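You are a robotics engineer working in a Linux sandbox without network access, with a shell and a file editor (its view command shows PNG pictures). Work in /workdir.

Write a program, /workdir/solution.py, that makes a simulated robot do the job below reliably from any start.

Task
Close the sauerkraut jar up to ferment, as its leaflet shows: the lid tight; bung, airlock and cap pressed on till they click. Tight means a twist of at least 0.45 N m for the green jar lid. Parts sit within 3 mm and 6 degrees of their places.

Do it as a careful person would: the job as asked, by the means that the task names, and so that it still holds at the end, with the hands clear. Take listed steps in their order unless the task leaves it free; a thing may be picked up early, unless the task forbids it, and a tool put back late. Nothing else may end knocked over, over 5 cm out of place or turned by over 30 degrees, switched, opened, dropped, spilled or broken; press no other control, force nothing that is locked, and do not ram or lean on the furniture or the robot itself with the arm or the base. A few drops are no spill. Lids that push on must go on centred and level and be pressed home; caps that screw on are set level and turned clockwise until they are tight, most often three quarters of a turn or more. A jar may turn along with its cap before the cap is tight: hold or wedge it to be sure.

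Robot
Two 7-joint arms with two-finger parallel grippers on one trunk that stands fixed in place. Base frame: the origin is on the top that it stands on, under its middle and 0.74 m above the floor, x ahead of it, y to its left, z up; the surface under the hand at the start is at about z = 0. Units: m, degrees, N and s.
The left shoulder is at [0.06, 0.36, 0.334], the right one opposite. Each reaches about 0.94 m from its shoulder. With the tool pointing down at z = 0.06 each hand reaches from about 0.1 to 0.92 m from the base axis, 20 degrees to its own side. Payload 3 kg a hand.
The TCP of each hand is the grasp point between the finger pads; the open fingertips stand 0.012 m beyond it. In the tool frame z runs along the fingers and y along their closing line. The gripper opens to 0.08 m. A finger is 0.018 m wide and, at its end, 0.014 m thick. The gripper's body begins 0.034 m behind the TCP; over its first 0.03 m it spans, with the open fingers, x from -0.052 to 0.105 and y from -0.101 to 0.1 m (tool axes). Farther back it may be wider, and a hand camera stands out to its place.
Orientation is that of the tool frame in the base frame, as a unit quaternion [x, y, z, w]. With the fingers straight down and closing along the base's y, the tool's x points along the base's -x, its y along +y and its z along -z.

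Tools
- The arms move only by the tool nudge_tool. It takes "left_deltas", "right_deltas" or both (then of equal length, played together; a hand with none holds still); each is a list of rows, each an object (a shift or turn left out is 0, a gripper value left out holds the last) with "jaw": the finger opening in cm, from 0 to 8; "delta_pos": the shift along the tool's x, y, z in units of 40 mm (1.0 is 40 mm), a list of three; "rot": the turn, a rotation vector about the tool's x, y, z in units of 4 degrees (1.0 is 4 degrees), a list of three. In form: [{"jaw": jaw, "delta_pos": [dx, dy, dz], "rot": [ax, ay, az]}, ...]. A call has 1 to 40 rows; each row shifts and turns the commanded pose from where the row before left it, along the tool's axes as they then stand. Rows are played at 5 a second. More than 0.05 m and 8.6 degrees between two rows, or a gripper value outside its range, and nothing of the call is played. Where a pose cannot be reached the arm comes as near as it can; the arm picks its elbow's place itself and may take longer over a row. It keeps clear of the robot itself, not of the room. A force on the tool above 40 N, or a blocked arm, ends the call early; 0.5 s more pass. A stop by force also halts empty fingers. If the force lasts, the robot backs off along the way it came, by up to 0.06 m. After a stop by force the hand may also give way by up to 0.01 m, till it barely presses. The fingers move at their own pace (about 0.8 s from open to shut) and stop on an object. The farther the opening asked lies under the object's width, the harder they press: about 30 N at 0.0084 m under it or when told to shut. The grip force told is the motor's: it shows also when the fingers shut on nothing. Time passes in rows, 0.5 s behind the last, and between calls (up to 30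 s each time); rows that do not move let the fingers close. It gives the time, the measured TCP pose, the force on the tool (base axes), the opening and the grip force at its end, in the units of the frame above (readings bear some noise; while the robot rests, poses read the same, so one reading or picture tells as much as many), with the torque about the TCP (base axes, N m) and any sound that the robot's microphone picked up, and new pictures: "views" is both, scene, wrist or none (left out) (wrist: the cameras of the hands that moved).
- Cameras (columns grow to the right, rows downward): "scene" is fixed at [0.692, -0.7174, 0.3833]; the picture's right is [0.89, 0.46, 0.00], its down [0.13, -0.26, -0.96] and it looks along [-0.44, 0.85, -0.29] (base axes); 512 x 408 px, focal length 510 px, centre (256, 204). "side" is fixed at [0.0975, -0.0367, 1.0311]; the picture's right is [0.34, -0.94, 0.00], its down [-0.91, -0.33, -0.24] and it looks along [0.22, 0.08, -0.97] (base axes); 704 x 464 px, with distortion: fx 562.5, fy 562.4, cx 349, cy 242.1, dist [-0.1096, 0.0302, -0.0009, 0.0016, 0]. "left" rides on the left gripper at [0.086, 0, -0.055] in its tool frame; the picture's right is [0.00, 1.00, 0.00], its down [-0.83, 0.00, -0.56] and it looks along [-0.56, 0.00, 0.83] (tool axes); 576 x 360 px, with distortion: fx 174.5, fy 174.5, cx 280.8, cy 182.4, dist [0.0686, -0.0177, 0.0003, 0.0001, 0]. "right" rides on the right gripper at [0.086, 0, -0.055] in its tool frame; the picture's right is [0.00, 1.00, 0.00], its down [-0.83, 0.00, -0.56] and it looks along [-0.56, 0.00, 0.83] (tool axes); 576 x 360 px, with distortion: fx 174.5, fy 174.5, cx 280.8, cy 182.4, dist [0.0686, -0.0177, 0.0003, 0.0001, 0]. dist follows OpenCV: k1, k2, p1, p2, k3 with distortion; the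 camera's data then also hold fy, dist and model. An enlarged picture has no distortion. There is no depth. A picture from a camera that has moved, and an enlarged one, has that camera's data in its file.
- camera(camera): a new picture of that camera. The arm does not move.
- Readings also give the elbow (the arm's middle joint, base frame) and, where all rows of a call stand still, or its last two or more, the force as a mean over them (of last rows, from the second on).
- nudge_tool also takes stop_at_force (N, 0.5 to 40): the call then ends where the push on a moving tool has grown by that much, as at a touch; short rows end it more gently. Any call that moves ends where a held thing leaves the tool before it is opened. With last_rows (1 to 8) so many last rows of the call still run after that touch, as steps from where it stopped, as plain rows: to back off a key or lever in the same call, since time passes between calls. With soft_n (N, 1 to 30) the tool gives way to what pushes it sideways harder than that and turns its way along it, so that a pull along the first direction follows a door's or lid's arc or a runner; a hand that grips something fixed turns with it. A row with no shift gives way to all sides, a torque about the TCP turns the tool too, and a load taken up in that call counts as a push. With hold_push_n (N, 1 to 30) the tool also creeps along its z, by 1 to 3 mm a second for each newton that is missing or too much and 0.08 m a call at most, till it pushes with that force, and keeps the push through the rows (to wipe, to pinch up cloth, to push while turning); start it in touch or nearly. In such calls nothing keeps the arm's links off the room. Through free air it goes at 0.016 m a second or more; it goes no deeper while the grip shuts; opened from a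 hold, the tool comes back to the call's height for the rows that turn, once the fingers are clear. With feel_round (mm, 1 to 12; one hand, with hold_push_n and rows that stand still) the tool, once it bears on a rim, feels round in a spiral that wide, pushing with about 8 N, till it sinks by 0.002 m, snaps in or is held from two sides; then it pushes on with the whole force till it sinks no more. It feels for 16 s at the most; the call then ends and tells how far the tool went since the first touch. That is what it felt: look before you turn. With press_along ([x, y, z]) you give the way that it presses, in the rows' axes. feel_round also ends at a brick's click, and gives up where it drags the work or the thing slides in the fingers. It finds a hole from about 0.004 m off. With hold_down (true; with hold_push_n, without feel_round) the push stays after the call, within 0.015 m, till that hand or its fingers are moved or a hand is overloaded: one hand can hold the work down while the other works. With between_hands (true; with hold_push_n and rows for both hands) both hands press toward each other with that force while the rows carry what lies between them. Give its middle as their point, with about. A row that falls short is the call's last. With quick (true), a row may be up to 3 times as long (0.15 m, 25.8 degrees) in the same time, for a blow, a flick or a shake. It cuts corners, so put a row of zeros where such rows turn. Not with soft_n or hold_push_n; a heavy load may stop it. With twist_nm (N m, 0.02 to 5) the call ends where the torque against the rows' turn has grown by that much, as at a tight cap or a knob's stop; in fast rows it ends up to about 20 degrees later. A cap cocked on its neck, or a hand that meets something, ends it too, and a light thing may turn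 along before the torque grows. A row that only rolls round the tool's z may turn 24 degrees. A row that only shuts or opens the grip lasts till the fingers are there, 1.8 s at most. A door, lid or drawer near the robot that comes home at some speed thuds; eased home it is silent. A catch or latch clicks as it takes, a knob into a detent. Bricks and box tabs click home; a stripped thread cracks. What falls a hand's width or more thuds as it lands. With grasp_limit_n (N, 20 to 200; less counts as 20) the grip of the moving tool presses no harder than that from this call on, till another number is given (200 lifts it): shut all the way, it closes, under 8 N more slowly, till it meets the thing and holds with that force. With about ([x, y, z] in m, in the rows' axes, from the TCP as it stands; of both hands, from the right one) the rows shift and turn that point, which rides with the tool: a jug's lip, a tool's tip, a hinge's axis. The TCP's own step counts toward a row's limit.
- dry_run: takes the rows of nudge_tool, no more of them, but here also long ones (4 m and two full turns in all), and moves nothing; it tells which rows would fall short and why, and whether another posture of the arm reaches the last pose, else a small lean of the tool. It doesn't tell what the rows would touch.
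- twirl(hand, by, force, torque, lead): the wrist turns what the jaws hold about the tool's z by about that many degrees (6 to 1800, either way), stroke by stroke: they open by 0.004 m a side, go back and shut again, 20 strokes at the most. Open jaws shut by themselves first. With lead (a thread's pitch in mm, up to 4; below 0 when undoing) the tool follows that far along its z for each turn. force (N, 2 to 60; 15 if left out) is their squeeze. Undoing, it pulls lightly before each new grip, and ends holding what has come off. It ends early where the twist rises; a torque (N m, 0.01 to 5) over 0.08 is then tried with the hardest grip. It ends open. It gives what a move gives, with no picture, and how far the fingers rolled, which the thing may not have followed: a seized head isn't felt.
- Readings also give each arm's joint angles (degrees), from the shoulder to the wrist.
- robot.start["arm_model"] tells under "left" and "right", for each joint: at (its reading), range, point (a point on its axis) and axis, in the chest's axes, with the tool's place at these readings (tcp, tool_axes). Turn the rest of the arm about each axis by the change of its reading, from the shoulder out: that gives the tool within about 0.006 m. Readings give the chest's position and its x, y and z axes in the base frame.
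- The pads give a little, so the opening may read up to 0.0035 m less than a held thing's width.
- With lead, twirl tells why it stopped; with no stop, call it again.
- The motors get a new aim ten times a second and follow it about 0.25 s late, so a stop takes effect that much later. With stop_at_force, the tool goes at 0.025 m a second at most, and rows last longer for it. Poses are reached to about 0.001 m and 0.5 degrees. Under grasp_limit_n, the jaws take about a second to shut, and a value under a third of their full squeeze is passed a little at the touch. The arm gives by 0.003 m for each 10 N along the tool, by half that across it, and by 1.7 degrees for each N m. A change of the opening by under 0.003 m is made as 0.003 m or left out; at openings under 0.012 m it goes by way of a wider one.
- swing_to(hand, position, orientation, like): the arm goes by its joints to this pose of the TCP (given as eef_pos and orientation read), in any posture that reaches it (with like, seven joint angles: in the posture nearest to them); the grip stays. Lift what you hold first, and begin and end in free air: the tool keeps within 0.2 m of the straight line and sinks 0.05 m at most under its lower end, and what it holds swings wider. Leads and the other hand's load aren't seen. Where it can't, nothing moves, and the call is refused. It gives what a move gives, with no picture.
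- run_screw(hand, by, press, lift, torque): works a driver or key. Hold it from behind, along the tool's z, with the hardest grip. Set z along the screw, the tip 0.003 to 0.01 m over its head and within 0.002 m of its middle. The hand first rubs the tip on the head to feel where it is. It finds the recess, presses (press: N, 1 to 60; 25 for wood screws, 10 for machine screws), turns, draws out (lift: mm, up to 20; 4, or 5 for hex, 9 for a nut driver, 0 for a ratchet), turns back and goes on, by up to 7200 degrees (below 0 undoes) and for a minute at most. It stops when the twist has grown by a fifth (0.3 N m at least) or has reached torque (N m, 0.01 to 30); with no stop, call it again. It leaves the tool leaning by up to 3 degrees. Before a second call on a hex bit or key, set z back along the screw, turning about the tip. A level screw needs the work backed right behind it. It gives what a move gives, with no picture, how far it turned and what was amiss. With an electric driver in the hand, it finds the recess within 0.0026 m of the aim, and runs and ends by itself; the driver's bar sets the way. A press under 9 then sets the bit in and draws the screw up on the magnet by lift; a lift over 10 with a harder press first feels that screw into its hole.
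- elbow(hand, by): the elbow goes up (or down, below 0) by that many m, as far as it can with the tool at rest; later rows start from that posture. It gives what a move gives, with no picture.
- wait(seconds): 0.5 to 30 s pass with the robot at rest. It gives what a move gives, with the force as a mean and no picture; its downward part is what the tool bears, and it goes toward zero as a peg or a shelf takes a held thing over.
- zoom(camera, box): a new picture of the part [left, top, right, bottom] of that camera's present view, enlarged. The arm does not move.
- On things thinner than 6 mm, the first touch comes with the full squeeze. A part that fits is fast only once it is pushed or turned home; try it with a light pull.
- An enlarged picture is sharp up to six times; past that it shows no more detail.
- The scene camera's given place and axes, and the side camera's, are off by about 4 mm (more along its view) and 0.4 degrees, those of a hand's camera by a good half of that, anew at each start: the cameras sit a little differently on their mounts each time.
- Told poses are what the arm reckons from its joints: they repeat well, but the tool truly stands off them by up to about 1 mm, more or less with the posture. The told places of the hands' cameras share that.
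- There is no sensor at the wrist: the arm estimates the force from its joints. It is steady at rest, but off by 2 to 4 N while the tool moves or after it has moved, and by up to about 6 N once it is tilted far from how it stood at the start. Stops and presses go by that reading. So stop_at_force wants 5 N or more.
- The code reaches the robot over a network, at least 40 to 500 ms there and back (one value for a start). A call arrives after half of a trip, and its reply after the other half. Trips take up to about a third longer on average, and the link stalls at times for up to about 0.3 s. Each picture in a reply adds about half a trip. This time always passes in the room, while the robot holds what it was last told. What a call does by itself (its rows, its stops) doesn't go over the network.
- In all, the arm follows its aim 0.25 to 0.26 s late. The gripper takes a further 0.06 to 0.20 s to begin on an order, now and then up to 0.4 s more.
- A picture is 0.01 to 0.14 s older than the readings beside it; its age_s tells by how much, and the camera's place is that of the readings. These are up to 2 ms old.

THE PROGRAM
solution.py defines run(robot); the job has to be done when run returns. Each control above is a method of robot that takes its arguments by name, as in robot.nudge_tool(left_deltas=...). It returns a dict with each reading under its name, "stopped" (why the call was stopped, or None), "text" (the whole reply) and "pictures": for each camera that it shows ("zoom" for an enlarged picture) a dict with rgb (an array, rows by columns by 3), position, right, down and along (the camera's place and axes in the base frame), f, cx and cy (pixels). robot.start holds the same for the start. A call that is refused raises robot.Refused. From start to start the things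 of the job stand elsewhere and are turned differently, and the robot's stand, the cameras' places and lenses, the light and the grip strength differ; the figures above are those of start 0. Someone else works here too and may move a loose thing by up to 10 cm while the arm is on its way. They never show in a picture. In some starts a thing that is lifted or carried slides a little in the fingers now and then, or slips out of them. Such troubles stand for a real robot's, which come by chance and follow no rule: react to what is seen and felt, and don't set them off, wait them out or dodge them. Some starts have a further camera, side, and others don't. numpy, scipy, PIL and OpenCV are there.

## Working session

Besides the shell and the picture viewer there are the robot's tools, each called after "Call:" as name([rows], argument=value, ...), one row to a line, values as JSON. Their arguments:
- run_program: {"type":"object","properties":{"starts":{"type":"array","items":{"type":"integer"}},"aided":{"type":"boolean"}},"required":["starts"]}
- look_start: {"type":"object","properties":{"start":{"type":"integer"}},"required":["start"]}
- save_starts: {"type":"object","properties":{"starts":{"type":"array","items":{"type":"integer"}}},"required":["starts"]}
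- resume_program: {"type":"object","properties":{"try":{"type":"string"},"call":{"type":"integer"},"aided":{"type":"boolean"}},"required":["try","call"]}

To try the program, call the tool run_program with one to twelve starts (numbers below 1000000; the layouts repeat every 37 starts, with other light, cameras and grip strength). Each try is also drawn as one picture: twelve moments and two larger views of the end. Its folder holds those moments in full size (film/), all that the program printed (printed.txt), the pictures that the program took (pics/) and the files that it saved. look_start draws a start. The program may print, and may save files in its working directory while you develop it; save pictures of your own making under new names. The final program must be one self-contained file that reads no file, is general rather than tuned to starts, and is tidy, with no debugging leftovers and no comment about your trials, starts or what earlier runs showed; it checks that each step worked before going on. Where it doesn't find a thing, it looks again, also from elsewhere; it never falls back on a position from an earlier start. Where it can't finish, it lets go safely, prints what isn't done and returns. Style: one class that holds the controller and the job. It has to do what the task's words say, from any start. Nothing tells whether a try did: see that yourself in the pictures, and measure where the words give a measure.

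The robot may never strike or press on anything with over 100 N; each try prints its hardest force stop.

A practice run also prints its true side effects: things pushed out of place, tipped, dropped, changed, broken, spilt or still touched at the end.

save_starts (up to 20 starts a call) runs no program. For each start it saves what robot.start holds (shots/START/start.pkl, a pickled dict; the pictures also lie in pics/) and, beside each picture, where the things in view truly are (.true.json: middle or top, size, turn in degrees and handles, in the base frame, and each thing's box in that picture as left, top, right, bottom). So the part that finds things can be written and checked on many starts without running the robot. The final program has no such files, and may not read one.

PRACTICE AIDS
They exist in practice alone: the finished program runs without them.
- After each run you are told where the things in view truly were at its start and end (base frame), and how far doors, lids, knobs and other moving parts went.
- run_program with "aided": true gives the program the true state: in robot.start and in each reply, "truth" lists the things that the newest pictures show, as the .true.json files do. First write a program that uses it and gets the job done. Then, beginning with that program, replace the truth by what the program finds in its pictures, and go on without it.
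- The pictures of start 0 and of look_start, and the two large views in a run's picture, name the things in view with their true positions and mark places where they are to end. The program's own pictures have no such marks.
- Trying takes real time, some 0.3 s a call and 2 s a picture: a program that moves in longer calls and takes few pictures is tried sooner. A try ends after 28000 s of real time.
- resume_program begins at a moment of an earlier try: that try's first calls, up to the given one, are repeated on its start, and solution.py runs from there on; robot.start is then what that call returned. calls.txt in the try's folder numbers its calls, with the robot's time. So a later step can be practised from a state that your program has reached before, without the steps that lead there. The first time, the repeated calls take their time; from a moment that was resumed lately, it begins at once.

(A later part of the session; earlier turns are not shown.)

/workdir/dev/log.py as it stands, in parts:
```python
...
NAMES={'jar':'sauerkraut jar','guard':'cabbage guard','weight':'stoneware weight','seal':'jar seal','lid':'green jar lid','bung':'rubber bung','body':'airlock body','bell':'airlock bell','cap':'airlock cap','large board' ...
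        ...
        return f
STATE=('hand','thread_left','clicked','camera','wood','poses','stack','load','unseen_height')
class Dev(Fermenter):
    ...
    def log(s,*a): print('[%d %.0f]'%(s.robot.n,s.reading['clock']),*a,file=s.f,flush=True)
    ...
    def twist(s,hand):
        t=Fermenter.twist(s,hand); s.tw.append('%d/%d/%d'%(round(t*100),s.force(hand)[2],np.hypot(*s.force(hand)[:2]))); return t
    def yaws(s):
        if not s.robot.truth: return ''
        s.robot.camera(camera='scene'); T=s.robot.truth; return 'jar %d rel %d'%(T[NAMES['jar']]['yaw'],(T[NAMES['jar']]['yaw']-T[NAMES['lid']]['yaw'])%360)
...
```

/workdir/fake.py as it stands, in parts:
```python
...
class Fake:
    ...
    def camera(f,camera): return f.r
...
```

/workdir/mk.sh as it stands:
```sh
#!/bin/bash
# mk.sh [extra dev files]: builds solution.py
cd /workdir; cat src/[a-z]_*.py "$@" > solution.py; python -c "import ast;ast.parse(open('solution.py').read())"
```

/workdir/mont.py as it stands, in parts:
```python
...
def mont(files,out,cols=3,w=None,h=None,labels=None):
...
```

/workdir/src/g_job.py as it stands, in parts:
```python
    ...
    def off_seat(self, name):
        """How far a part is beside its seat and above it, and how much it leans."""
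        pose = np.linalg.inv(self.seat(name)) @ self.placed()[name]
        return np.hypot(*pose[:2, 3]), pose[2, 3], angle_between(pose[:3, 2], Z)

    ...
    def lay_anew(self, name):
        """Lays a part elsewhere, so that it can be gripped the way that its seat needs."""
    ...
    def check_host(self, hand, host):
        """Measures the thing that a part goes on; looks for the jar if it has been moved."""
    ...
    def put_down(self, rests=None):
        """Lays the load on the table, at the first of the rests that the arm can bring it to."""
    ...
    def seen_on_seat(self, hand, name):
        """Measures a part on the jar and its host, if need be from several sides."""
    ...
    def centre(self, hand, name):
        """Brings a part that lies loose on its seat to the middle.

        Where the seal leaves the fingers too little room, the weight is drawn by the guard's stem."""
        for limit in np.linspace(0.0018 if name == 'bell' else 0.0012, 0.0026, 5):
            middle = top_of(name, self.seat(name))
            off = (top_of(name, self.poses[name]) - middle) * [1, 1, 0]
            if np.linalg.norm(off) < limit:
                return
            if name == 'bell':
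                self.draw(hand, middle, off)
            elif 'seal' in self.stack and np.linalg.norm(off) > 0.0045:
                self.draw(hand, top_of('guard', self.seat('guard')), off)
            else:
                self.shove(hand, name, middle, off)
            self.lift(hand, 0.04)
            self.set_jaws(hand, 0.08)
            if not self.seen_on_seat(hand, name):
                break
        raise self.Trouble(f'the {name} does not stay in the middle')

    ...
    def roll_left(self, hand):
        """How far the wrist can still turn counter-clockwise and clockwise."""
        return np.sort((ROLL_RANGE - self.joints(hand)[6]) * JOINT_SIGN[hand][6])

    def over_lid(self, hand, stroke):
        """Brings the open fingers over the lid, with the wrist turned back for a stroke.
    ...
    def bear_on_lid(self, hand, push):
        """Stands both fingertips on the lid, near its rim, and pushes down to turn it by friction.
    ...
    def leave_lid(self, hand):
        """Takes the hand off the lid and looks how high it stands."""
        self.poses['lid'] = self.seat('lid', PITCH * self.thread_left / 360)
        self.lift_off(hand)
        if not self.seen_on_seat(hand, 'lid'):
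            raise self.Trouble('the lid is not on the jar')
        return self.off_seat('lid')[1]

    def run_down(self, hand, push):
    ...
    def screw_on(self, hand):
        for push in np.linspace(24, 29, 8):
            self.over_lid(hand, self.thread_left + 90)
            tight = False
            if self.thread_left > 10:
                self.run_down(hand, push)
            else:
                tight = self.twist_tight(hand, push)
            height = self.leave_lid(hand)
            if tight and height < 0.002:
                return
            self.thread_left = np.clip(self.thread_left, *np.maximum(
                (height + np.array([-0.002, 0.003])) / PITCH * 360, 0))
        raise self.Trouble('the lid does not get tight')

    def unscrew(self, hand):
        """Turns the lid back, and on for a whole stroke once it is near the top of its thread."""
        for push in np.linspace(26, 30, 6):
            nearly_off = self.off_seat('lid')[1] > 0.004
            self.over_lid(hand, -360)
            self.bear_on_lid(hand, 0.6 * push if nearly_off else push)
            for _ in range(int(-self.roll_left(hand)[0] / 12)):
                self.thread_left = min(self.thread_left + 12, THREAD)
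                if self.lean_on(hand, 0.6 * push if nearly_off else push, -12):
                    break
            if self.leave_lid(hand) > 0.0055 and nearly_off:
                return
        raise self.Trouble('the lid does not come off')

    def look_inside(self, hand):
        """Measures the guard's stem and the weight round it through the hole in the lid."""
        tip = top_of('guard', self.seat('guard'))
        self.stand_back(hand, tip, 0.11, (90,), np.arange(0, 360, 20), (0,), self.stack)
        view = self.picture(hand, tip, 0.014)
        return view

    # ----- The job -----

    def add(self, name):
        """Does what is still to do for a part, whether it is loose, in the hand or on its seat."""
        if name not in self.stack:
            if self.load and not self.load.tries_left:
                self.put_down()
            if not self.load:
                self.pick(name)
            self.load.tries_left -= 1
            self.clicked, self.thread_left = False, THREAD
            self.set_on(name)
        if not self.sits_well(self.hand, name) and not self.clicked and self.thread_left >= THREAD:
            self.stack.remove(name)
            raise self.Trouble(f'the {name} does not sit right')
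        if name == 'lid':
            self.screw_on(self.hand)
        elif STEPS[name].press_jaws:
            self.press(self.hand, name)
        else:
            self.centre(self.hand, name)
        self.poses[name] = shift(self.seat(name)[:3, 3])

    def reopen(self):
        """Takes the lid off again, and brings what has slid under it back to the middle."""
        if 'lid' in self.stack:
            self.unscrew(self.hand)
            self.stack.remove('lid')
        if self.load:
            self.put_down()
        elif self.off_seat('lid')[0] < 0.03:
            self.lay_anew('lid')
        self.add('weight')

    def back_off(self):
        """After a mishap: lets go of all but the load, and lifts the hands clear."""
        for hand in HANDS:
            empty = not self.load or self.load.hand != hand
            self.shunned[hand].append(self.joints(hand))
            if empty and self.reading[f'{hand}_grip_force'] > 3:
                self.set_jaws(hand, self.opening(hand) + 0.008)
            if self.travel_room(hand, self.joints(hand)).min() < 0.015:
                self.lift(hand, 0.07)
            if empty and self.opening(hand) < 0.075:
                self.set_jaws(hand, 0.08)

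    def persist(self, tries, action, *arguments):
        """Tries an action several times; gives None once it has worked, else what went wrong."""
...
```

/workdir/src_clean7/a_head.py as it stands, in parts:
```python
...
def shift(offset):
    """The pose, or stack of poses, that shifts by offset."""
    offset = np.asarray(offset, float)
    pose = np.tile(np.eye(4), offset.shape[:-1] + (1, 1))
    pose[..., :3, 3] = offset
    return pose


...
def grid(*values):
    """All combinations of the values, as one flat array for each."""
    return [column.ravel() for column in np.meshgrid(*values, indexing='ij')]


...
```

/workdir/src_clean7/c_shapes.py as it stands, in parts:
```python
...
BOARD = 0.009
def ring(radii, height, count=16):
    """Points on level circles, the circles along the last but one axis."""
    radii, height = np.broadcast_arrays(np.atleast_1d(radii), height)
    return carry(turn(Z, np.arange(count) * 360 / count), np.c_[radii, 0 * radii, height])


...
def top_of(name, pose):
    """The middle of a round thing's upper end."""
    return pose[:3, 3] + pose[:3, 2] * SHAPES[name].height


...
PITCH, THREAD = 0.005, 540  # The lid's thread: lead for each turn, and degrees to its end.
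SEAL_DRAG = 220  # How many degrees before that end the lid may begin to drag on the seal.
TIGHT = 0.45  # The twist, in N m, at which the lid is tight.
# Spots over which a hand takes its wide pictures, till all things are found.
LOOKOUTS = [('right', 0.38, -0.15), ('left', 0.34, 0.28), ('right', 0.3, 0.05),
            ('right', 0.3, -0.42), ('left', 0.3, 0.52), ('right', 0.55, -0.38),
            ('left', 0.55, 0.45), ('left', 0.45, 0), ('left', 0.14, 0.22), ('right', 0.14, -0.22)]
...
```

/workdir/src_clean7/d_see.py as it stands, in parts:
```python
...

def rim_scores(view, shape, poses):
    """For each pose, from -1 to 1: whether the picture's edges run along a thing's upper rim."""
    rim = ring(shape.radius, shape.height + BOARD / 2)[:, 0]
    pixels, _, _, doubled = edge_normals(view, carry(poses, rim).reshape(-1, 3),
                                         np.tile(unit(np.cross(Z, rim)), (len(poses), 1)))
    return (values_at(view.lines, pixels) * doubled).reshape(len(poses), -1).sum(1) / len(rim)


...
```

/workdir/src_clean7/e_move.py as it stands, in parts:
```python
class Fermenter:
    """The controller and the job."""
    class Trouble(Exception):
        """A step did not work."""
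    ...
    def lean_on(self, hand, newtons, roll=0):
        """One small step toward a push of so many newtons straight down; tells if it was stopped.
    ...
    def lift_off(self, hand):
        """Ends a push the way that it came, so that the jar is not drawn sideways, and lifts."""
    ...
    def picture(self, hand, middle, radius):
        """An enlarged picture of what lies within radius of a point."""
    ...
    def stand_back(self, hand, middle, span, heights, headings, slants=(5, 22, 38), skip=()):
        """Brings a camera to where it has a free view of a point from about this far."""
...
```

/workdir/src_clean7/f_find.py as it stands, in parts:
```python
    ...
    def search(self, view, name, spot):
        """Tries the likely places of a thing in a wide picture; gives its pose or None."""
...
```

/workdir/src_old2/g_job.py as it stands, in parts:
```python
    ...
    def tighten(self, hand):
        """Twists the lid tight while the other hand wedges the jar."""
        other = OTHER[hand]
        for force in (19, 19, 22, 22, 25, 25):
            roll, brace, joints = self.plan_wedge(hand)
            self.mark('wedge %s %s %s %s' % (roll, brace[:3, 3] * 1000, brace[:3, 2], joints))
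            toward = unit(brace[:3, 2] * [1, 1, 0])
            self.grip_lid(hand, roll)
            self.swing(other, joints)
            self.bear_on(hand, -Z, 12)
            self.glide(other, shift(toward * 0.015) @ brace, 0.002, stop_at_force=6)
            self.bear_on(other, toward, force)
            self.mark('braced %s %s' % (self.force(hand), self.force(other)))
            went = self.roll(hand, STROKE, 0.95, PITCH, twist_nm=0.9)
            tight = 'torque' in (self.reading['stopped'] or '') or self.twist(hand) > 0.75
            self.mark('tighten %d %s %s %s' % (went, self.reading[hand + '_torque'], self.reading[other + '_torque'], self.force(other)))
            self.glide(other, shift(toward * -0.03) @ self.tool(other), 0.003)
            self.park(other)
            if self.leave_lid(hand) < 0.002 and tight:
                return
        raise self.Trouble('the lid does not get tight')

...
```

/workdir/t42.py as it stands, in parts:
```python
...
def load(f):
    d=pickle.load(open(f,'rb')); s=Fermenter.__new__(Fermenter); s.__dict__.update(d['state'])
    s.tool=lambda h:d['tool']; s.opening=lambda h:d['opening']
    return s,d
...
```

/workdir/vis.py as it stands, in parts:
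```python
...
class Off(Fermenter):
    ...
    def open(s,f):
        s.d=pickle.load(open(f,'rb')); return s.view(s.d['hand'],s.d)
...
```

```bash
cd /workdir; cat src/e_move.py; cat mont.py
```

```text
class Fermenter:
    """The controller and the job."""

    class Trouble(Exception):
        """A step did not work."""

    def __init__(self, robot):
        self.robot = robot
        self.reading = robot.start
        self.lens = dict(robot.start['pictures'])
        self.camera = {hand: CAMERA for hand in HANDS}
        self.wood = {}
        self.poses = {}
        self.stack = []
        self.load = None
        self.hand = None
        self.shunned = {hand: [] for hand in HANDS}
        self.unseen_height = 0.27
        self.settled = True
        self.clicked = False
        self.thread_left = THREAD
        self.random = np.random.default_rng(0)

    # ----- Readings and plain moves -----

    def call(self, control, **arguments):
        self.reading = getattr(self.robot, control)(**arguments)
        self.settled = control == 'wait'
        self.clicked |= any(sound in self.reading['text'] for sound in ('snap', 'click'))
        if self.load and not self.holds(self.load.hand, self.load.width):
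            self.lose_load()
        return self.reading

    def holds(self, hand, width):
        """Whether the fingers press on something of about this width."""
        return (-0.012 < self.opening(hand) - width < 0.003 and self.opening(hand) > 0.003
                and self.reading[f'{hand}_grip_force'] > 3)

    def lose_load(self):
        """Notes that the load has fallen: onto its seat if it hung over it, else onto the table."""
        name, pose = self.load.name, self.placed()[self.load.name]
        if self.off_seat(name)[0] < 0.01:
            self.poses[name] = self.seat(name, STEPS[name].loose)
            self.stack.append(name)
        else:
            self.poses[name] = shift(Z * (BOARD / 2 - underside(name, pose))) @ pose
        self.load = None
        raise self.Trouble(f'the {name} has slipped out of the fingers')

    def tool(self, hand):
        pose = shift(self.reading[f'{hand}_eef_pos'])
        pose[:3, :3] = Rotation.from_quat(self.reading[f'{hand}_orientation']).as_matrix()
        return pose

    def joints(self, hand):
        return np.array(self.reading[f'{hand}_joint angles'])

    def opening(self, hand):
        return self.reading[f'{hand}_opening']

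    def force(self, hand):
        return np.array(self.reading[f'{hand}_ft_force'])

    def twist(self, hand):
        return self.reading[f'{hand}_torque'][2]

    def play(self, hand, rows, **options):
        """Plays rows till their end or a stop; tells whether they were stopped."""
        for first in range(0, len(rows), 40):
            if self.call('nudge_tool', **{f'{hand}_deltas': rows[first:first + 40]},
                         **options)['stopped']:
                return True
        return False

    def rows_to(self, hand, target, step):
        way = np.linalg.inv(self.tool(hand)) @ target
        offset, rotation = way[:3, 3], turn_of(way)
        count = int(max(np.linalg.norm(offset) / step, np.linalg.norm(rotation) / 6)) + 1
        turns = Rotation.from_rotvec(np.outer(np.arange(count), rotation / count), degrees=True)
        return [{'delta_pos': part.tolist(), 'rot': (rotation / count / 4).tolist()}
                for part in turns.inv().apply(offset / count / 0.04)]

    def glide(self, hand, target, step=0.015, **options):
        """Moves the tool along a straight line; tells whether it was stopped."""
        return self.play(hand, self.rows_to(hand, target, step), **options)

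    def set_jaws(self, hand, opening, grip=FULL_GRIP):
        rows = [{'jaw': float(np.clip(opening * 100, 0, 8))}]
        if self.play(hand, rows, grasp_limit_n=grip):
            self.play(hand, rows)

    def lift(self, hand, height):
        self.glide(hand, shift(way_out(self.tool(hand)) * height) @ self.tool(hand))

    def lean_on(self, hand, newtons, roll=0):
        """One small step toward a push of so many newtons straight down; tells if it was stopped.

        The arm sags outward under the load, which would tip the jar. So the step leans toward
        the shoulder, and gives way to what pushes it sideways. A roll follows the lid's thread."""
        force, tool = self.force(hand), self.tool(hand)
        inward = unit((SHOULDER[hand] - tool[:3, 3]) * [1, 1, 0])
        depth = np.clip((newtons - force[2]) * 0.00015, -0.003, 0.0025)
        step = depth * (0.2 * inward - Z) + force * [0.00006, 0.00006, 0] - PITCH * roll / 360 * Z
        row = {'delta_pos': (step @ tool[:3, :3] / 0.08).tolist(), 'rot': [0, 0, roll / 8]}
        return self.play(hand, [row, row])

    def bear_on(self, hand, newtons):
        """Pushes down in small steps till the push is that hard, or something clicks home."""
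        for _ in range(20):
            if self.clicked or self.force(hand)[2] > newtons - 2 or self.lean_on(hand, newtons):
                return

    def lift_off(self, hand):
        """Ends a push the way that it came, so that the jar is not drawn sideways, and lifts."""
        for _ in range(8):
            if self.force(hand)[2] < 7 or self.lean_on(hand, 0):
                break
        self.glide(hand, shift(Z * 0.008) @ self.tool(hand), 0.003)
        self.lift(hand, 0.04)
        self.set_jaws(hand, 0.08)

    # ----- Room to move in -----

    def gap(self, points, skip=()):
        """How far points are from the table and the things on it."""
        gap = points[..., 2] - self.unseen_height
        low = points[..., 2] < 0.4
        nearest, points = gap[low], points[low]
        for name, pose in self.poses.items():
            if name not in skip:
                nearest = np.minimum(nearest, distance(SHAPES[name], local(pose, points)))
        gap[low] = nearest
        return gap

    def hand_room(self, tools, opening, skip=()):
        spheres = hand_spheres(opening)
        return (self.gap(carry(tools, spheres[:, :3]), skip) - spheres[:, 3]).min(-1)

    def arm_room(self, hand, frames, other_joints=None, leeway=0):
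        """How far an arm keeps from the things, the rest of the robot, its column and its shoulder.

        A swing has to keep well away from the arm's own column; straight moves have some leeway."""
        def between(middles, radii, spheres):
            gaps = cdist(middles.reshape(-1, 3), spheres[:, :3]) - spheres[:, 3]
            return (gaps.min(1).reshape(len(middles), -1) - radii).min(1)

        middles, radii = arm_spheres(frames)
        other = OTHER[hand]
        if other_joints is None:
            other_joints = self.joints(other)
        other_frames = arm_frames(other, other_joints)
        other_middles, other_radii = arm_spheres(other_frames)
        fingers = hand_spheres(self.opening(other))[:-len(PALM)]
        others = np.vstack([MAST, COLUMN + [*SHOULDER[other], 0]]
                           + [np.c_[points, other_radii] for points in other_middles]
                           + [np.c_[carry(tool, fingers[:, :3]), fingers[:, 3]]
                              for tool in other_frames[:, 7]])
        limbs = slice(3, -len(PALM))
        bulges = carry(frames[:, 1], BULGES)
        shoulder = np.linalg.norm(bulges[:, :, None] - middles[:, None, 7:], axis=-1)
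        return np.array([
            (self.gap(middles[:, limbs]) - radii[limbs]).min(1),
            between(middles, radii, others),
            between(middles[:, 3:], radii[3:], COLUMN + [*SHOULDER[hand], -leeway]),
            (shoulder - BULGE_RADIUS + leeway - radii[7:]).min((1, 2))])

    def travel_room(self, hand, joints):
        """For each posture, the rooms of the arm, of the hand and of what it holds."""
        frames = arm_frames(hand, joints)
        rooms = [*self.arm_room(hand, frames), frames[:, 7, 2, 3] - 0.06,
                 self.hand_room(frames[:, 7], self.opening(hand))]
        if self.load and self.load.hand == hand:
            rings = ring(*SHAPES[self.load.name].profile.T)
            points = carry(frames[:, 7] @ self.load.pose, rings.reshape(-1, 3))
            rooms.append(np.minimum(self.gap(points), self.gap(points - self.load.sag * Z)).min(-1))
        return np.transpose(rooms)

    def best_posture(self, hand, tracks, costs, other_joints=None):
        """The cheapest of the tracks of tool poses that the arm can follow, clear of everything.

        Gives its cost, its index and the posture at its first pose."""
        index = np.flatnonzero(np.isfinite(costs))
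        last_joint = np.arange(JOINT_LOW[6] + 9, JOINT_HIGH[6] - 6, 6.0)
        first = arm_postures(hand, tracks[index, :1], last_joint).reshape(-1, 7)
        index = np.repeat(index, 4 * len(last_joint))
        costs = costs[index] + np.nan_to_num(np.abs(first - self.joints(hand)).max(1)) / 150
        costs += sum(3 * (np.abs(first - joints).max(1) < 25) for joints in self.shunned[hand])
        ranks = costs + strain(first)
        order = np.argsort(ranks)[:np.isfinite(ranks).sum()]
        for begin in range(0, min(len(order), 1500), 150):
            tried = order[begin:begin + 150]
            joints, worst = first[tried], 0
            for tools, leeway in zip(np.swapaxes(tracks[index[tried]], 0, 1), (0, 0.03)):
                joints, miss = follow(hand, joints, tools)
                room = self.arm_room(hand, arm_frames(hand, joints), other_joints, leeway).min(0)
                here = (strain(joints) + (np.abs(joints - first[tried]).max(1) / 60) ** 2
                        + 0.008 / (np.abs(room) + 0.004))
                worst = np.maximum(worst, np.where((room > 0) & (miss < 0.001), here, np.inf))
            totals = costs[tried] + worst
            if np.isfinite(totals).any():
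                best = tried[totals.argmin()]
                return totals.min(), index[best], first[best]
        raise self.Trouble(f'the {hand} arm has no posture for this')

    def route(self, hand, goal):
        """Postures between which the arm can swing clear of everything, the goal last.

        A room that is scant at one end may stay so near that end; the others have to be kept."""
        def spare(postures):
            margins = at_ends + 0.0002 * cdist(postures, [start, goal])[..., None]
            return (self.travel_room(hand, postures) - np.minimum(margins.min(1), 0.012)).min(1)

        start = self.joints(hand)
        at_ends = self.travel_room(hand, np.array([start, goal])) - 0.003
        stops = np.linspace(start, goal, 5)
        tools = shift(np.outer([0.04, 0.1, 0.2], Z))[:, None] @ arm_frames(hand, stops)[:, 7]
        raised = arm_postures(hand, tools, stops[:, 6])
        raised = np.vstack([raised[np.abs(raised - stops[:, None]).max(-1) < 70],
                            stops - [0, 20, 0, 0, 0, 0, 0]])
        for spread in (8, 20, 40, 30) if at_ends[1].min() > -0.003 else ():
            loose = np.repeat(np.vstack([stops, raised]), 3, 0)
            nodes = np.vstack([raised, loose + self.random.normal(0, spread, loose.shape)])
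            nodes = nodes[((nodes > JOINT_LOW + 4) & (nodes < JOINT_HIGH - 8)).all(1)]
            nodes = np.vstack([start, goal, nodes[spare(nodes) > 0.01]])
            lengths, free = cdist(nodes, nodes) + 30, set()
            for _ in range(150):
                before = dijkstra(lengths, indices=0, return_predecessors=True)[1]
                if before[1] < 0:
                    break
                path = [1]
                while path[0]:
                    path.insert(0, before[path[0]])
                for leg in sorted(set(zip(path, path[1:])) - free):
                    ends = nodes[list(leg)]
                    steps = np.linspace(*ends, int(np.ptp(ends, axis=0).max() / 2) + 2)
                    if spare(steps).min() < 0:
                        lengths[leg] = lengths[leg[::-1]] = 0
                        break
                    free.add(leg)
                else:
                    return nodes[path[1:]]
        self.shunned[hand].append(goal)
        raise self.Trouble(f'the {hand} arm has no free way')

    def swing(self, hand, goal):
        """Goes to a posture by the joints, in shorter legs where a long one is refused.

        No leg takes the tool far, or the robot might choose a way of its own for it."""
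        stops, stride = list(self.route(hand, goal)), 70
        for _ in range(60):
            way = stops[0] - self.joints(hand)
            path = arm_frames(hand, np.linspace(self.joints(hand), stops[0], 9))[:, 7, :3, 3]
            length = np.linalg.norm(np.diff(path, axis=0), axis=1).sum()
            legs = int(max(np.abs(way).max() / stride, length / 0.45)) + 1
            joints = self.joints(hand) + way / legs
            tool = arm_frames(hand, joints)[0, 7]
            try:
                self.call('swing_to', hand=hand, position=tool[:3, 3].tolist(),
                          orientation=Rotation.from_matrix(tool[:3, :3]).as_quat().tolist(),
                          like=joints.tolist())
            except self.robot.Refused:
                stride = np.abs(way / legs).max() / 2.2
                if stride < 4:
                    break
                continue
            if self.reading['stopped']:
                raise self.Trouble(self.reading['stopped'])
            there = np.allclose(self.tool(hand), arm_frames(hand, stops[0])[0, 7], atol=0.02)
            stops, stride = stops[legs == 1 or there:], min(1.5 * stride, 70)
            if not stops:
                return
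        self.shunned[hand].append(goal)
        raise self.Trouble(f'the {hand} arm does not swing there')

    def park(self, hand):
        if np.abs(self.joints(hand) - PARKED).max() > 10:
            self.swing(hand, PARKED)

    # ----- Pictures -----

    def eye(self, hand):
        return self.tool(hand) @ self.camera[hand]

    def picture(self, hand, middle, radius):
        """An enlarged picture of what lies within radius of a point."""
        if not self.settled:
            self.call('wait', seconds=0.5)
        lens, eye = self.lens[hand], self.eye(hand)
        size = np.array(lens['rgb'].shape[1::-1])
        points = local(eye, middle) + radius * np.array([X, -X, Y, -Y, Z, -Z])
        flat = np.clip(points[:, :2] / np.maximum(points[:, 2:], 0.01), -1.5, 1.5)
        bend = np.polyval([*lens['dist'][1::-1], 1], np.minimum((flat ** 2).sum(1), 2))
        pixels = np.clip(lens['f'] * flat * bend[:, None] + [lens['cx'], lens['cy']], 0, size)
        half = size / 2 * np.clip((np.ptp(pixels, axis=0) / size).max(), 1 / 6, 1)
        centre = np.clip((pixels.min(0) + pixels.max(0)) / 2, half, size - half)
        box = [int(round(value)) for value in (*(centre - half), *(centre + half))]
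        shot = self.robot.zoom(camera=hand, box=box)['pictures']['zoom']
        return self.view(hand, shot)

    def stand_back(self, hand, middle, span, heights, headings, slants=(5, 22, 38), skip=()):
        """Brings a camera to where it has a free view of a point from about this far."""
        heading, height, slant, far = grid(headings, heights, slants, (1, 1.3))
        sights = (shift(middle) @ turn(Z, heading) @ turn(Y, height - 90)
                  @ shift(np.outer(far * span, Z)))
        tools = sights @ POINTING_DOWN @ turn(Y, slant) @ shift(-CAMERA[:3, 3])
        line = middle + np.linspace(0.1, 0.8, 12)[:, None] * (sights[:, None, :3, 3] - middle)
        hidden = np.clip(1 - self.gap(line, skip).min(1) / 0.02, 0, 3)
        free = self.hand_room(tools, self.opening(hand)) > 0.02
        costs = np.where(free, 2 * hidden + 3 * far, np.inf)
        self.park(OTHER[hand])
        self.swing(hand, self.best_posture(hand, tools[:, None], costs)[2])

import sys,cv2,numpy as np,os
def mont(files,out,cols=3,w=None,h=None,labels=None):
    ims=[]
    for i,f in enumerate(files):
        im=cv2.imread(f) if isinstance(f,str) else f
        if im is None: im=np.zeros((100,100,3),np.uint8)
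        if w is None: h,w=im.shape[:2]
        s=min(w/im.shape[1],h/im.shape[0])
        im=cv2.resize(im,None,fx=s,fy=s,interpolation=cv2.INTER_AREA if s<1 else cv2.INTER_CUBIC)
        c=np.zeros((h,w,3),np.uint8); c[:min(h,im.shape[0]),:min(w,im.shape[1])]=im[:h,:w]
        lab=labels[i] if labels else (f[-30:] if isinstance(f,str) else '')
        cv2.putText(c,str(lab),(3,14),0,0.45,(0,0,0),3);cv2.putText(c,str(lab),(3,14),0,0.45,(255,255,255),1)
        ims.append(c)
    while len(ims)%cols: ims.append(np.zeros_like(ims[0]))
    cv2.imwrite(out,np.vstack([np.hstack(ims[i:i+cols]) for i in range(0,len(ims),cols)]))
if __name__=='__main__':
    out=sys.argv[1]; cols=int(sys.argv[2]); w=int(sys.argv[3]); h=int(sys.argv[4])
    mont(sys.argv[5:],out,cols,w,h)
```

```bash
cd /workdir; cat > t49.py <<'E'
import pickle,glob,re,cv2,numpy as np
from mont import mont
ims=[];labs=[]
for d in sorted(glob.glob('runs/161_*')):
    for l in open(d+'/log.txt'):
        m=re.search(r'INSIDE v(\d+)(.*)',l)
        if m:
            v=pickle.load(open(d+'/v%03d.pkl'%int(m[1]),'rb')); ims.append(cv2.cvtColor(v['rgb'],cv2.COLOR_RGB2BGR)); labs.append(d[-8:]+' v'+m[1]+m[2][14:])
mont(ims,'m.png',3,576,360,labs)
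E
python t49.py
```

```text
(no output)
```

View /workdir/m.png

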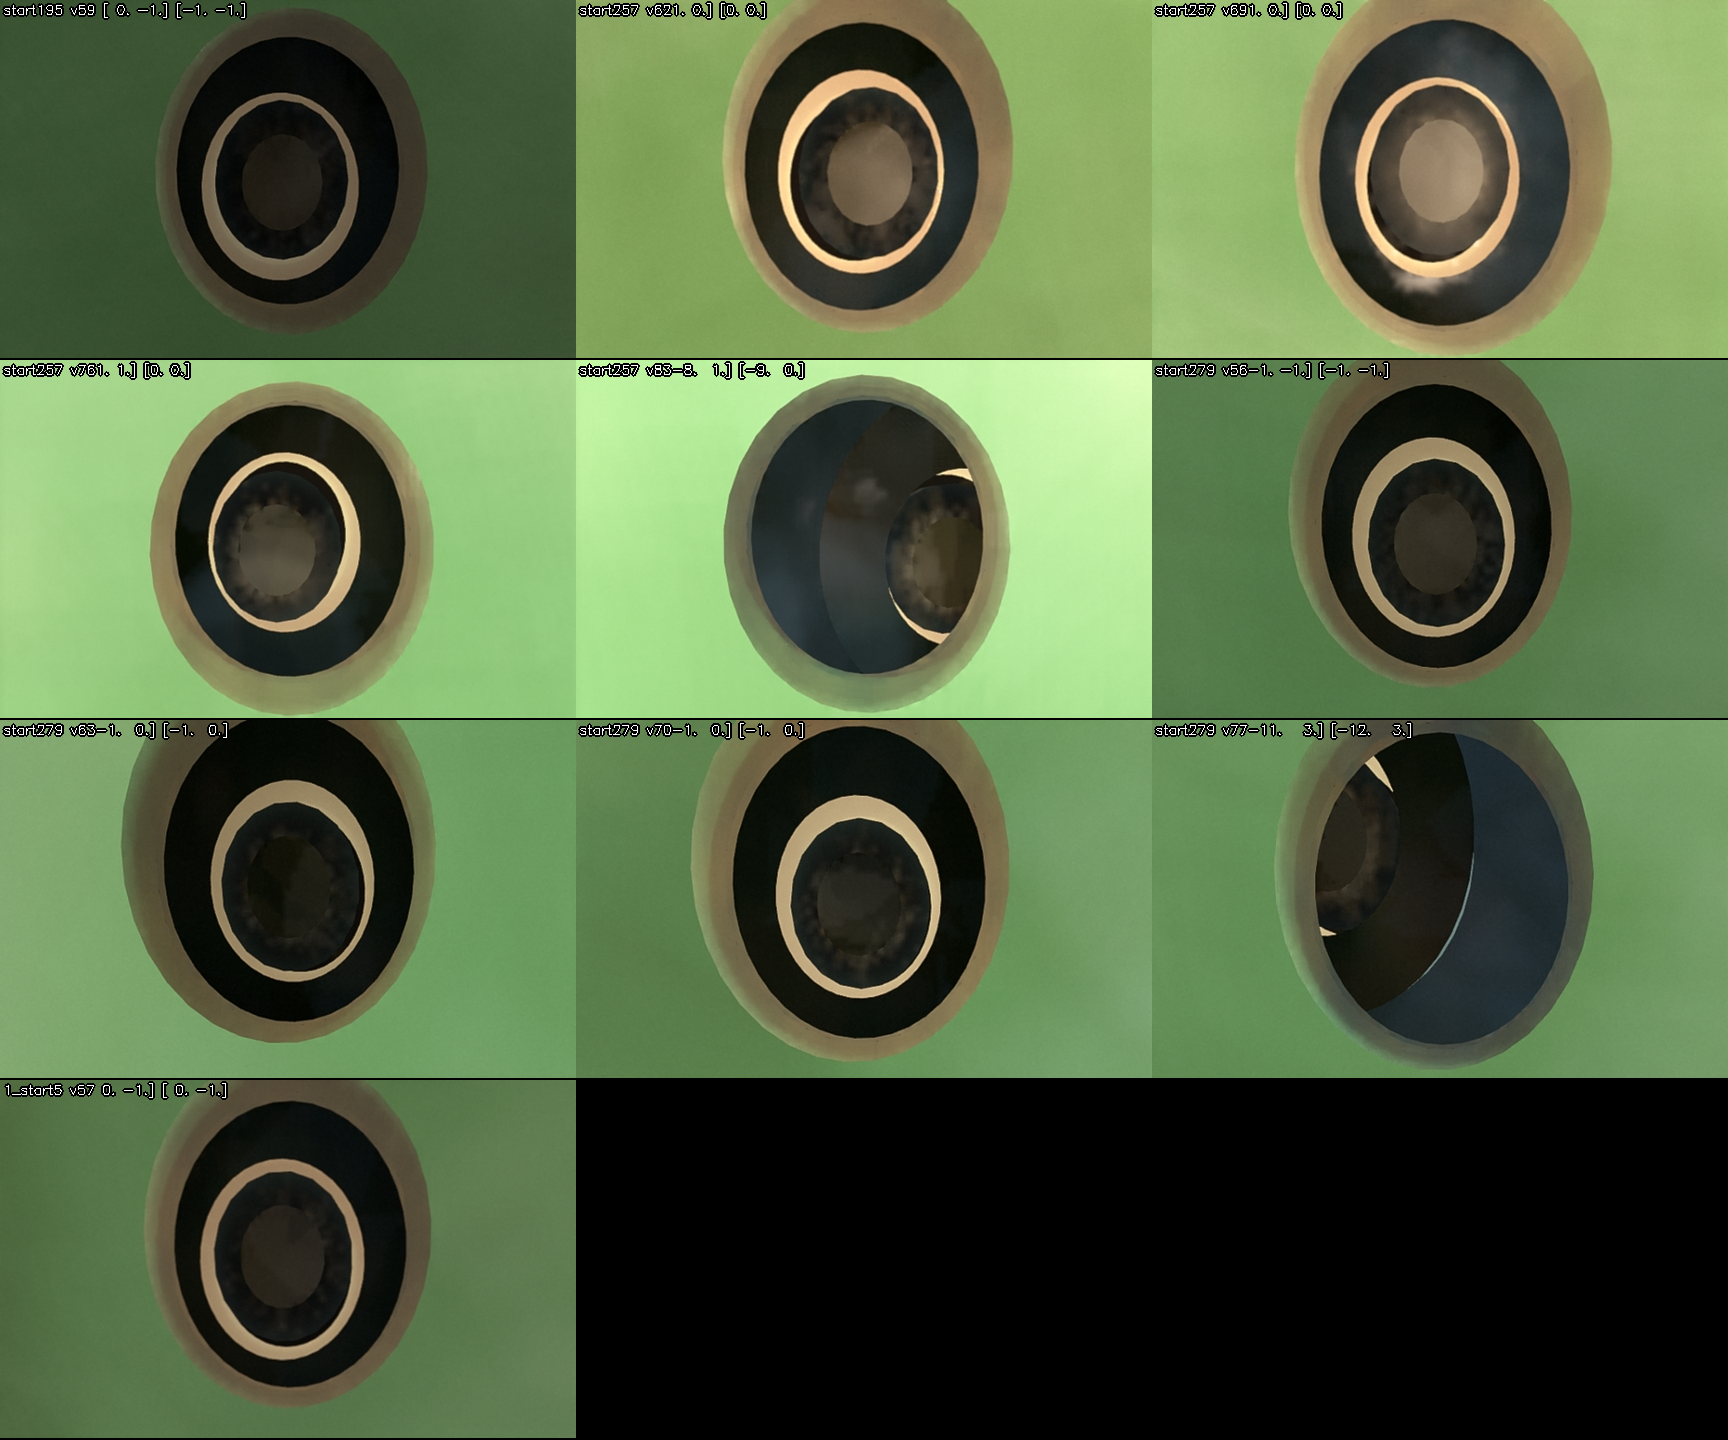

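```bash
cd /workdir; sed -n 80,200p dev/log.py; cat mkres.py; cat fake.py | head -40; cat t48.py | head -40
```

```text
    def screw_on(s,hand):
        Fermenter.screw_on(s,hand)
    def bear_on(s,hand,n):
        Fermenter.bear_on(s,hand,n)
        if sys._getframe(1).f_code.co_name=='press': k=s.stack[-1]; s.log('* press',s.force(hand),'%.1f'%(1000*(s.tool(hand)[2,3]-0.012-SHAPES[k].height-s.seat(k)[2,3])))
    def twist(s,hand):
        t=Fermenter.twist(s,hand); s.tw.append('%d/%d/%d'%(round(t*100),s.force(hand)[2],np.hypot(*s.force(hand)[:2]))); return t
    def yaws(s):
        if not s.robot.truth: return ''
        s.robot.camera(camera='scene'); T=s.robot.truth; return 'jar %d rel %d'%(T[NAMES['jar']]['yaw'],(T[NAMES['jar']]['yaw']-T[NAMES['lid']]['yaw'])%360)
    def bear_on_lid(s,hand,push):
        s.log('* bear on lid',round(s.thread_left),s.yaws()); z=s.poses['lid'][2,3]+LID_TOUCH; Fermenter.bear_on_lid(s,hand,push); s.log('* borne %.1f'%(1000*(s.tool(hand)[2,3]-z)),s.force(hand))
    def twist_tight(s,hand,push):
        s.tw=[]; r=Fermenter.twist_tight(s,hand,push); s.log('* TWIST',r,len(s.tw),' '.join(s.tw[-18:]),'z %.1f'%(s.tool(hand)[2,3]*1000),s.yaws()); return r
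    def peek(s,hand):
        tool=s.tool(hand); top=s.poses['lid'][:3,3]+0.037*Z
        s.glide(hand,shift(top+0.075*Z-s.eye(hand)[:3,3]+0.03*Z)@tool); s.glide(hand,shift(top+0.075*Z-s.eye(hand)[:3,3])@s.tool(hand),0.008)
        v=s.picture(hand,top-0.02*Z,0.014); g=s.poses['jar']@shift(Z*.08)
        lid,sup0=fit_edges(v,lambda p:s.edges(v,'lid',p),s.poses['lid'],Z*.03,np.array([.002,.002,.001,.2,.2,.2]),(14,7,3)); old=s.poses['lid']; s.poses['lid']=lid
        p,sup=max((fit_edges(v,lambda p:s.edges(v,'guard',p),shift(o)@g,Z*.033,np.array([.004,.004,.0005,.2,.2,.2]),(14,7,3)) for o in np.transpose(grid([-.002,0,.002],[-.002,0,.002],[0]))),key=lambda r:r[1].mean())
        s.poses['lid']=old; T=s.robot.truth
        s.log('* PEEK v%d'%v.n,(carry(p,Z[None]*.033)[0]-carry(lid,Z[None]*.03)[0])[:2]*1000,'%.2f %.2f'%(sup.mean(),sup0.mean()),T and np.subtract(T[NAMES['guard']]['centre'],T[NAMES['jar']]['centre'])[:2]*1000)
        s.lift(hand,0.03); s.glide(hand,tool)
    def lay_anew(s,name):
        s.log('* LAY ANEW',name); Fermenter.lay_anew(s,name)
    def drag(s,name):
        s.log('* LAY drag',name); Fermenter.drag(s,name)
    def add(s,name):
        s.snap('add_'+name); s.log('=== add',name)
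        try: Fermenter.add(s,name)
        except Exception as e:
            s.log('* TROUBLE',repr(e)[:200],'' if isinstance(e,s.Trouble) else traceback.format_exc()[-600:]); s.troubles.append(str(e)[:60]); raise
        final(s,[k for k in ('guard','weight',name) if k in s.stack],False)
def run(robot):
    s=Dev(robot)
    try: MAIN(s)
    except Exception as e:
        s.log(traceback.format_exc()[-500:]); s.snap('fail'); print('FAILED',repr(e))
    final(s); print(s.troubles)
def final(s,names=STEPS,pic=True):
    if not s.robot.truth: return
    if pic: s.robot.camera(camera='scene')
    T=s.robot.truth; j=np.array(T[NAMES['jar']]['centre'])
    s.log('FINAL' if pic else 'now',' '.join('%s %s t%d'%(k,np.int32(np.round((T[NAMES[k]]['centre']-j*[1,1,0])*1000)),T[NAMES[k]]['tilt']) for k in dict.fromkeys(names) if NAMES[k] in T))
def MAIN(s): s.run()
# mkres.py SNAPGLOB 'body of MAIN' : builds a resume program
import sys,glob,pickle,base64,zlib,os,numpy as np
f=glob.glob(sys.argv[1])[0]; d=pickle.load(open(f,'rb')); d.pop('reading')
d['lens']={h:d['lens'][h] for h in ('left','right')}
for h in d['lens']: d['lens'][h]['rgb']=d['lens'][h]['rgb'].shape
n=int(os.path.basename(f)[1:4])
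open('dev/_res.py','w').write('''import base64,zlib
BLOB=%r
def run(robot):
    robot.start.setdefault('pictures',{})
    s=Dev(robot); s.__dict__.update(pickle.loads(zlib.decompress(base64.b64decode(BLOB))))
    for h in s.lens: s.lens[h]['rgb']=np.zeros(s.lens[h]['rgb'],np.uint8)
    s.robot.n=%d; s.settled=False
    try: MAIN(s)
    except Exception as e:
        s.log(traceback.format_exc()[-500:]); s.snap('fail'); print('FAILED',repr(e))
    final(s)
def MAIN(s):
'''%(base64.b64encode(zlib.compress(pickle.dumps(d))),n)+''.join('    '+l+'\n' for l in sys.argv[2].split('\n')))
os.system('./mk.sh dev/log.py dev/_res.py'); print('resume',f.split('/')[1],n)
import pickle,json,glob,numpy as np
class Fake:
    """kinematic stand-in for offline checks"""
    class Refused(Exception): pass
    def __init__(f,s,ns):
        f.start=pickle.load(open(f'/workdir/shots/{s}/start.pkl','rb')); f.ns=ns; T={}
        for p in glob.glob(f'/workdir/shots/{s}/pics/*.true.json'):
            for t in json.load(open(p))['things']: T[t['name']]=t
        f.start['truth']=list(T.values()); f.r=dict(f.start)
    def swing_to(f,hand,position,orientation,like):
        f.r=dict(f.r); f.r['clock']+=0.9+abs(np.array(like)-f.r[hand+'_joint angles']).max()/38
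        f.r.update({hand+'_eef_pos':position,hand+'_orientation':orientation,hand+'_joint angles':list(np.round(like,1))}); return f.r
    def wait(f,seconds): return f.r
    def camera(f,camera): return f.r
    def zoom(f,camera,box): return {'pictures':{'zoom':{'box':box}}}
import glob,re,pickle,numpy as np,cv2,os
from PIL import Image
ims=[]
for f in sorted(glob.glob('runs/*/log.txt')):
    for m in re.finditer(r'PEEK v(\d+) (.*)',open(f).read()):
        p=os.path.dirname(f)+'/v%03d.pkl'%int(m.group(1))
        if not os.path.exists(p): continue
        d=pickle.load(open(p,'rb')); a=np.ascontiguousarray(d['rgb'][:,108:468]); a=cv2.resize(a,(240,240))
        cv2.putText(a,f.split('/')[1]+' '+m.group(2).split()[-2]+m.group(2).split()[-1],(2,12),0,.4,(255,255,255)); ims.append(a)
print(len(ims)); ims=ims[::2][:15]+[0*ims[0]]*15
Image.fromarray(np.vstack([np.hstack(ims[i*5:i*5+5]) for i in range(3)])).save('m.png')
```

```bash
cd /workdir; python - <<'E'
import re
def sub(f,a,b):
    s=open(f).read(); assert s.count(a)==1,(f,a,s.count(a)); open(f,'w').write(s.replace(a,b))
sub('src/d_see.py','''def rim_scores(view, shape, poses):
    """For each pose, from -1 to 1: whether the picture's edges run along a thing's upper rim."""
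    rim = ring(shape.radius, shape.height + BOARD / 2)[:, 0]
''','''def rim_scores(view, radius, height, poses):
    """For each pose of a thing, from -1 to 1: whether the picture's edges run along this rim."""
    rim = ring(radius, height)[:, 0]
''')
sub('src/f_find.py','rim_scores(view, shape, poses)','rim_scores(view, shape.radius, shape.height + BOARD / 2, poses)')
sub('src/c_shapes.py','''TIGHT = 0.45  # The twist, in N m, at which the lid is tight.
''','''TIGHT = 0.45  # The twist, in N m, at which the lid is tight.
# The rims (radius, height) of the parts that show through the hole in the lid.
UNDER_LID = {'guard': (0.006, 0.031), 'weight': (0.0069, 0.028)}
''')
sub('src/e_move.py','''        self.clicked = False
        self.thread_left''','''        self.clicked = False
        self.slid = False
        self.thread_left''')
g='src/g_job.py'
sub(g,'''        """Brings a part that lies loose on its seat to the middle.

        Where the seal leaves the fingers too little room, the weight is drawn by the guard's stem."""''',
'''        """Brings a part that lies loose on its seat to the middle.

        Where the seal leaves the fingers too little room, the guard's stem draws the weight."""''')
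sub(g,'''        """Takes the hand off the lid and looks how high it stands."""
        self.poses['lid'] = self.seat('lid', PITCH * self.thread_left / 360)
        self.lift_off(hand)
        if not self.seen_on_seat(hand, 'lid'):
            raise self.Trouble('the lid is not on the jar')
        return self.off_seat('lid')[1]
''','''        """Takes the hand off the lid and looks how high it stands on its thread."""
        self.poses['lid'] = self.seat('lid', PITCH * self.thread_left / 360)
        self.lift_off(hand)
        if not self.seen_on_seat(hand, 'lid'):
            raise self.Trouble('the lid is not on the jar')
        height = self.off_seat('lid')[1]
        self.thread_left = np.clip(self.thread_left, *np.maximum(
            (height + np.array([-0.002, 0.003])) / PITCH * 360, 0))
        return height
''')
sub(g,'''            height = self.leave_lid(hand)
            if tight and height < 0.002:
                return
            self.thread_left = np.clip(self.thread_left, *np.maximum(
                (height + np.array([-0.002, 0.003])) / PITCH * 360, 0))
''','''            if self.leave_lid(hand) < 0.002 and tight:
                return
''')
s=open(g).read()
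a=s.index('    def unscrew(self'); b=s.index('    # ----- The job -----')
s=s[:a]+'''    def unscrew(self, hand):
        """Turns the lid back: gently till it is loose, and for a whole stroke once it stands high."""
        for push in np.linspace(30, 34, 6):
            nearly_off = self.off_seat('lid')[1] > 0.004
            push *= 0.55 if nearly_off else 1
            self.over_lid(hand, -360)
            self.bear_on_lid(hand, push)
            for step in [1] * 16 * bool(self.thread_left < SEAL_DRAG) + [8] * 40:
                if self.roll_left(hand)[0] > -step or self.lean_on(hand, push, -step):
                    break
                self.thread_left = min(self.thread_left + step, THREAD)
            if self.leave_lid(hand) > 0.0055 and nearly_off:
                return
        raise self.Trouble('the lid does not come off')

    def look_inside(self, hand):
        """Looks down the hole in the lid whether the guard or the weight has slid."""
        tip = top_of('guard', self.seat('guard'))
        self.stand_back(hand, tip, 0.11, (90,), np.arange(0, 360, 20), (0,), self.stack)
        self.check_host(hand, 'lid')
        view = self.picture(hand, tip, 0.014)
        offsets = np.transpose(grid(*[np.arange(-0.005, 0.005, 0.0001)] * 2, [0]))
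        for name, rim in UNDER_LID.items():
            seat = [*self.poses['lid'][:2, 3], self.seat(name)[2, 3]]
            scores = rim_scores(view, *rim, shift(seat + offsets))
            self.slid |= scores.max() < 0.5 or np.linalg.norm(offsets[scores.argmax()]) > 0.0028

'''+s[b:]
open(g,'w').write(s)
E
cat > t49.py <<'E'
import pickle,glob,re,cv2,numpy as np,os
ns={}; exec(''.join(open(f).read() for f in sorted(glob.glob('src/[a-z]_*.py'))),ns); globals().update(ns)
def load(p):
    d=pickle.load(open(p,'rb')); s=Fermenter.__new__(Fermenter); s.__dict__.update(d['state'])
    s.tool=lambda h:d['tool']; s.opening=lambda h:d['opening']; return s,s.view(d['hand'],d),d
for f in sorted(glob.glob('runs/*/log.txt')):
    for m in re.finditer(r'(?:INSIDE|PEEK) v(\d+) (.*)',open(f).read()):
        p=os.path.dirname(f)+'/v%03d.pkl'%int(m[1])
        if not os.path.exists(p): continue
        s,view,d=load(p)
        offsets = np.transpose(grid(*[np.arange(-0.005, 0.005, 0.0001)] * 2, [0])); out=[]
        for name, rim in UNDER_LID.items():
            seat = [*s.poses['lid'][:2, 3], s.seat(name)[2, 3]]
            scores = rim_scores(view, *rim, shift(seat + offsets)); out.append('%s %.2f %s'%(name,scores.max(),np.round(offsets[scores.argmax()][:2]*1000,1)))
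        print(p,*out,'|',m[2][-26:])
E
python t49.py
```

```text
runs/161_start195/v059.pkl guard 0.99 [-0.6 -0.3] weight 1.00 [-0.8 -0.9] | -108.] [ 0. -1.] [-1. -1.]
runs/161_start257/v062.pkl guard 0.97 [0.5 0.5] weight 1.00 [-0.2  0.3] | 391. -30.] [1. 0.] [0. 0.]
runs/161_start257/v069.pkl guard 0.96 [0.5 0.6] weight 0.99 [-0.2  0.4] | 391. -31.] [1. 0.] [0. 0.]
runs/161_start257/v076.pkl guard 0.97 [0.7 0.2] weight 1.00 [0.3 0.3] | 392. -31.] [1. 1.] [0. 0.]
runs/161_start257/v083.pkl guard 0.44 [-3.   4.3] weight 0.47 [-3.4  2.5] |  -30.] [-8.  1.] [-9.  0.]
runs/161_start279/v056.pkl guard 0.99 [-0.1 -0.6] weight 1.00 [-0.4 -0.3] |   57.] [-1. -1.] [-1. -1.]
runs/161_start279/v063.pkl guard 0.98 [-0.2  0.1] weight 1.00 [-0.6  0.1] |   56.] [-1.  0.] [-1.  0.]
runs/161_start279/v070.pkl guard 0.99 [ 0.2 -0.5] weight 1.00 [-0.3 -0.3] |   56.] [-1.  0.] [-1.  0.]
runs/161_start279/v077.pkl guard 0.42 [-5.  -0.9] weight 0.41 [-3.4  2.5] | .] [-11.   3.] [-12.   3.]
runs/161_start5/v057.pkl guard 0.99 [-0.4 -0.3] weight 0.99 [-0.4 -0.5] |   26.] [ 0. -1.] [ 0. -1.]
```

```bash
cd /workdir; python - <<'E'
def sub(f,a,b):
    s=open(f).read(); assert s.count(a)==1,(f,a,s.count(a)); open(f,'w').write(s.replace(a,b))
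g='src/g_job.py'
sub(g,'scores.max() < 0.5 or','scores.max() < 0.65 or')
sub(g,'''        """Turns the lid back: gently till it is loose, and for a whole stroke once it stands high."""''',
'''        """Turns the lid back: gently till it is loose, and a whole stroke once it stands high."""''')
s=open(g).read()
a=s.index('    def reopen(self'); b=s.index('    def back_off(self')
s=s[:a]+s[b:]
open(g,'w').write(s)
sub(g,'''    # ----- The job -----

''','''    def reopen(self):
        """Takes the lid off again, and brings what has slid under it back to the middle."""
        if 'lid' in self.stack:
            self.unscrew(self.hand)
            self.stack.remove('lid')
        if self.load:
            self.put_down()
        elif self.off_seat('lid')[0] < 0.03:
            self.lay_anew('lid')
        if not self.seen_on_seat(self.hand, 'weight'):
            raise self.Trouble('the weight does not show in the jar')
        self.centre(self.hand, 'weight')
        self.poses['weight'], self.slid = self.seat('weight'), False

    # ----- The job -----

''')
sub(g,'''        if name not in self.stack:
            if self.load and not''','''        if self.slid:
            self.reopen()
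        if name not in self.stack:
            if self.load and not''')
sub(g,'''            self.screw_on(self.hand)
        elif''','''            self.screw_on(self.hand)
            self.persist(3, self.look_inside, self.hand)
            if self.slid:
                raise self.Trouble('the guard and the weight have slid under the lid')
        elif''')
E
sed -i "s/STATE=('hand',/STATE=('slid','hand',/" dev/log.py
cat > dev/peek.py <<'E'


def rel(s):
    if not s.robot.truth: return []
    s.robot.camera(camera='scene'); t=s.robot.truth; j=np.array(t[NAMES['jar']]['centre']); return [np.round(j*1000)[:2]]+[np.round((np.array(t[NAMES[k]]['centre'])-j)[:2]*1000) for k in ('guard','weight')]
_li=Dev.look_inside
def _look(s,hand):
    _li(s,hand); s.log('* INSIDE v%d'%(s.nv-1),s.slid,*rel(s))
Dev.look_inside=_look
_dr=Dev.draw
def _draw(s,hand,m,off):
    a=rel(s); _dr(s,hand,m,off); s.log('* draw',off*1000,*a,'->',*rel(s))
Dev.draw=_draw
_ll=Dev.leave_lid
def _leave(s,hand):
    h=_ll(s,hand); s.log('* left lid %.1f'%(h*1000),round(s.thread_left),' '.join(s.tw[:26]),s.yaws(),*rel(s)); s.tw=[]; return h
Dev.leave_lid=_leave
_lo=Dev.lean_on
def _lean(s,hand,n,roll=0):
    r=_lo(s,hand,n,roll)
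    if roll<0: s.twist(hand)
    return r
Dev.lean_on=_lean
Dev.tw=[]
E
sed -i "s#'./mk.sh dev/log.py dev/_res.py'#'./mk.sh dev/log.py dev/peek.py dev/_res.py'#" mkres.py
ls runs/161_start195/*closed* runs/161_start5/*closed*
python mkres.py 'runs/161_start195/s*_closed.pkl' "s.look_inside(s.hand); s.tw=[]; s.unscrew(s.hand)"
```

```text
runs/161_start195/s337_closed.pkl
runs/161_start5/s376_closed.pkl
resume 161_start195 337
```

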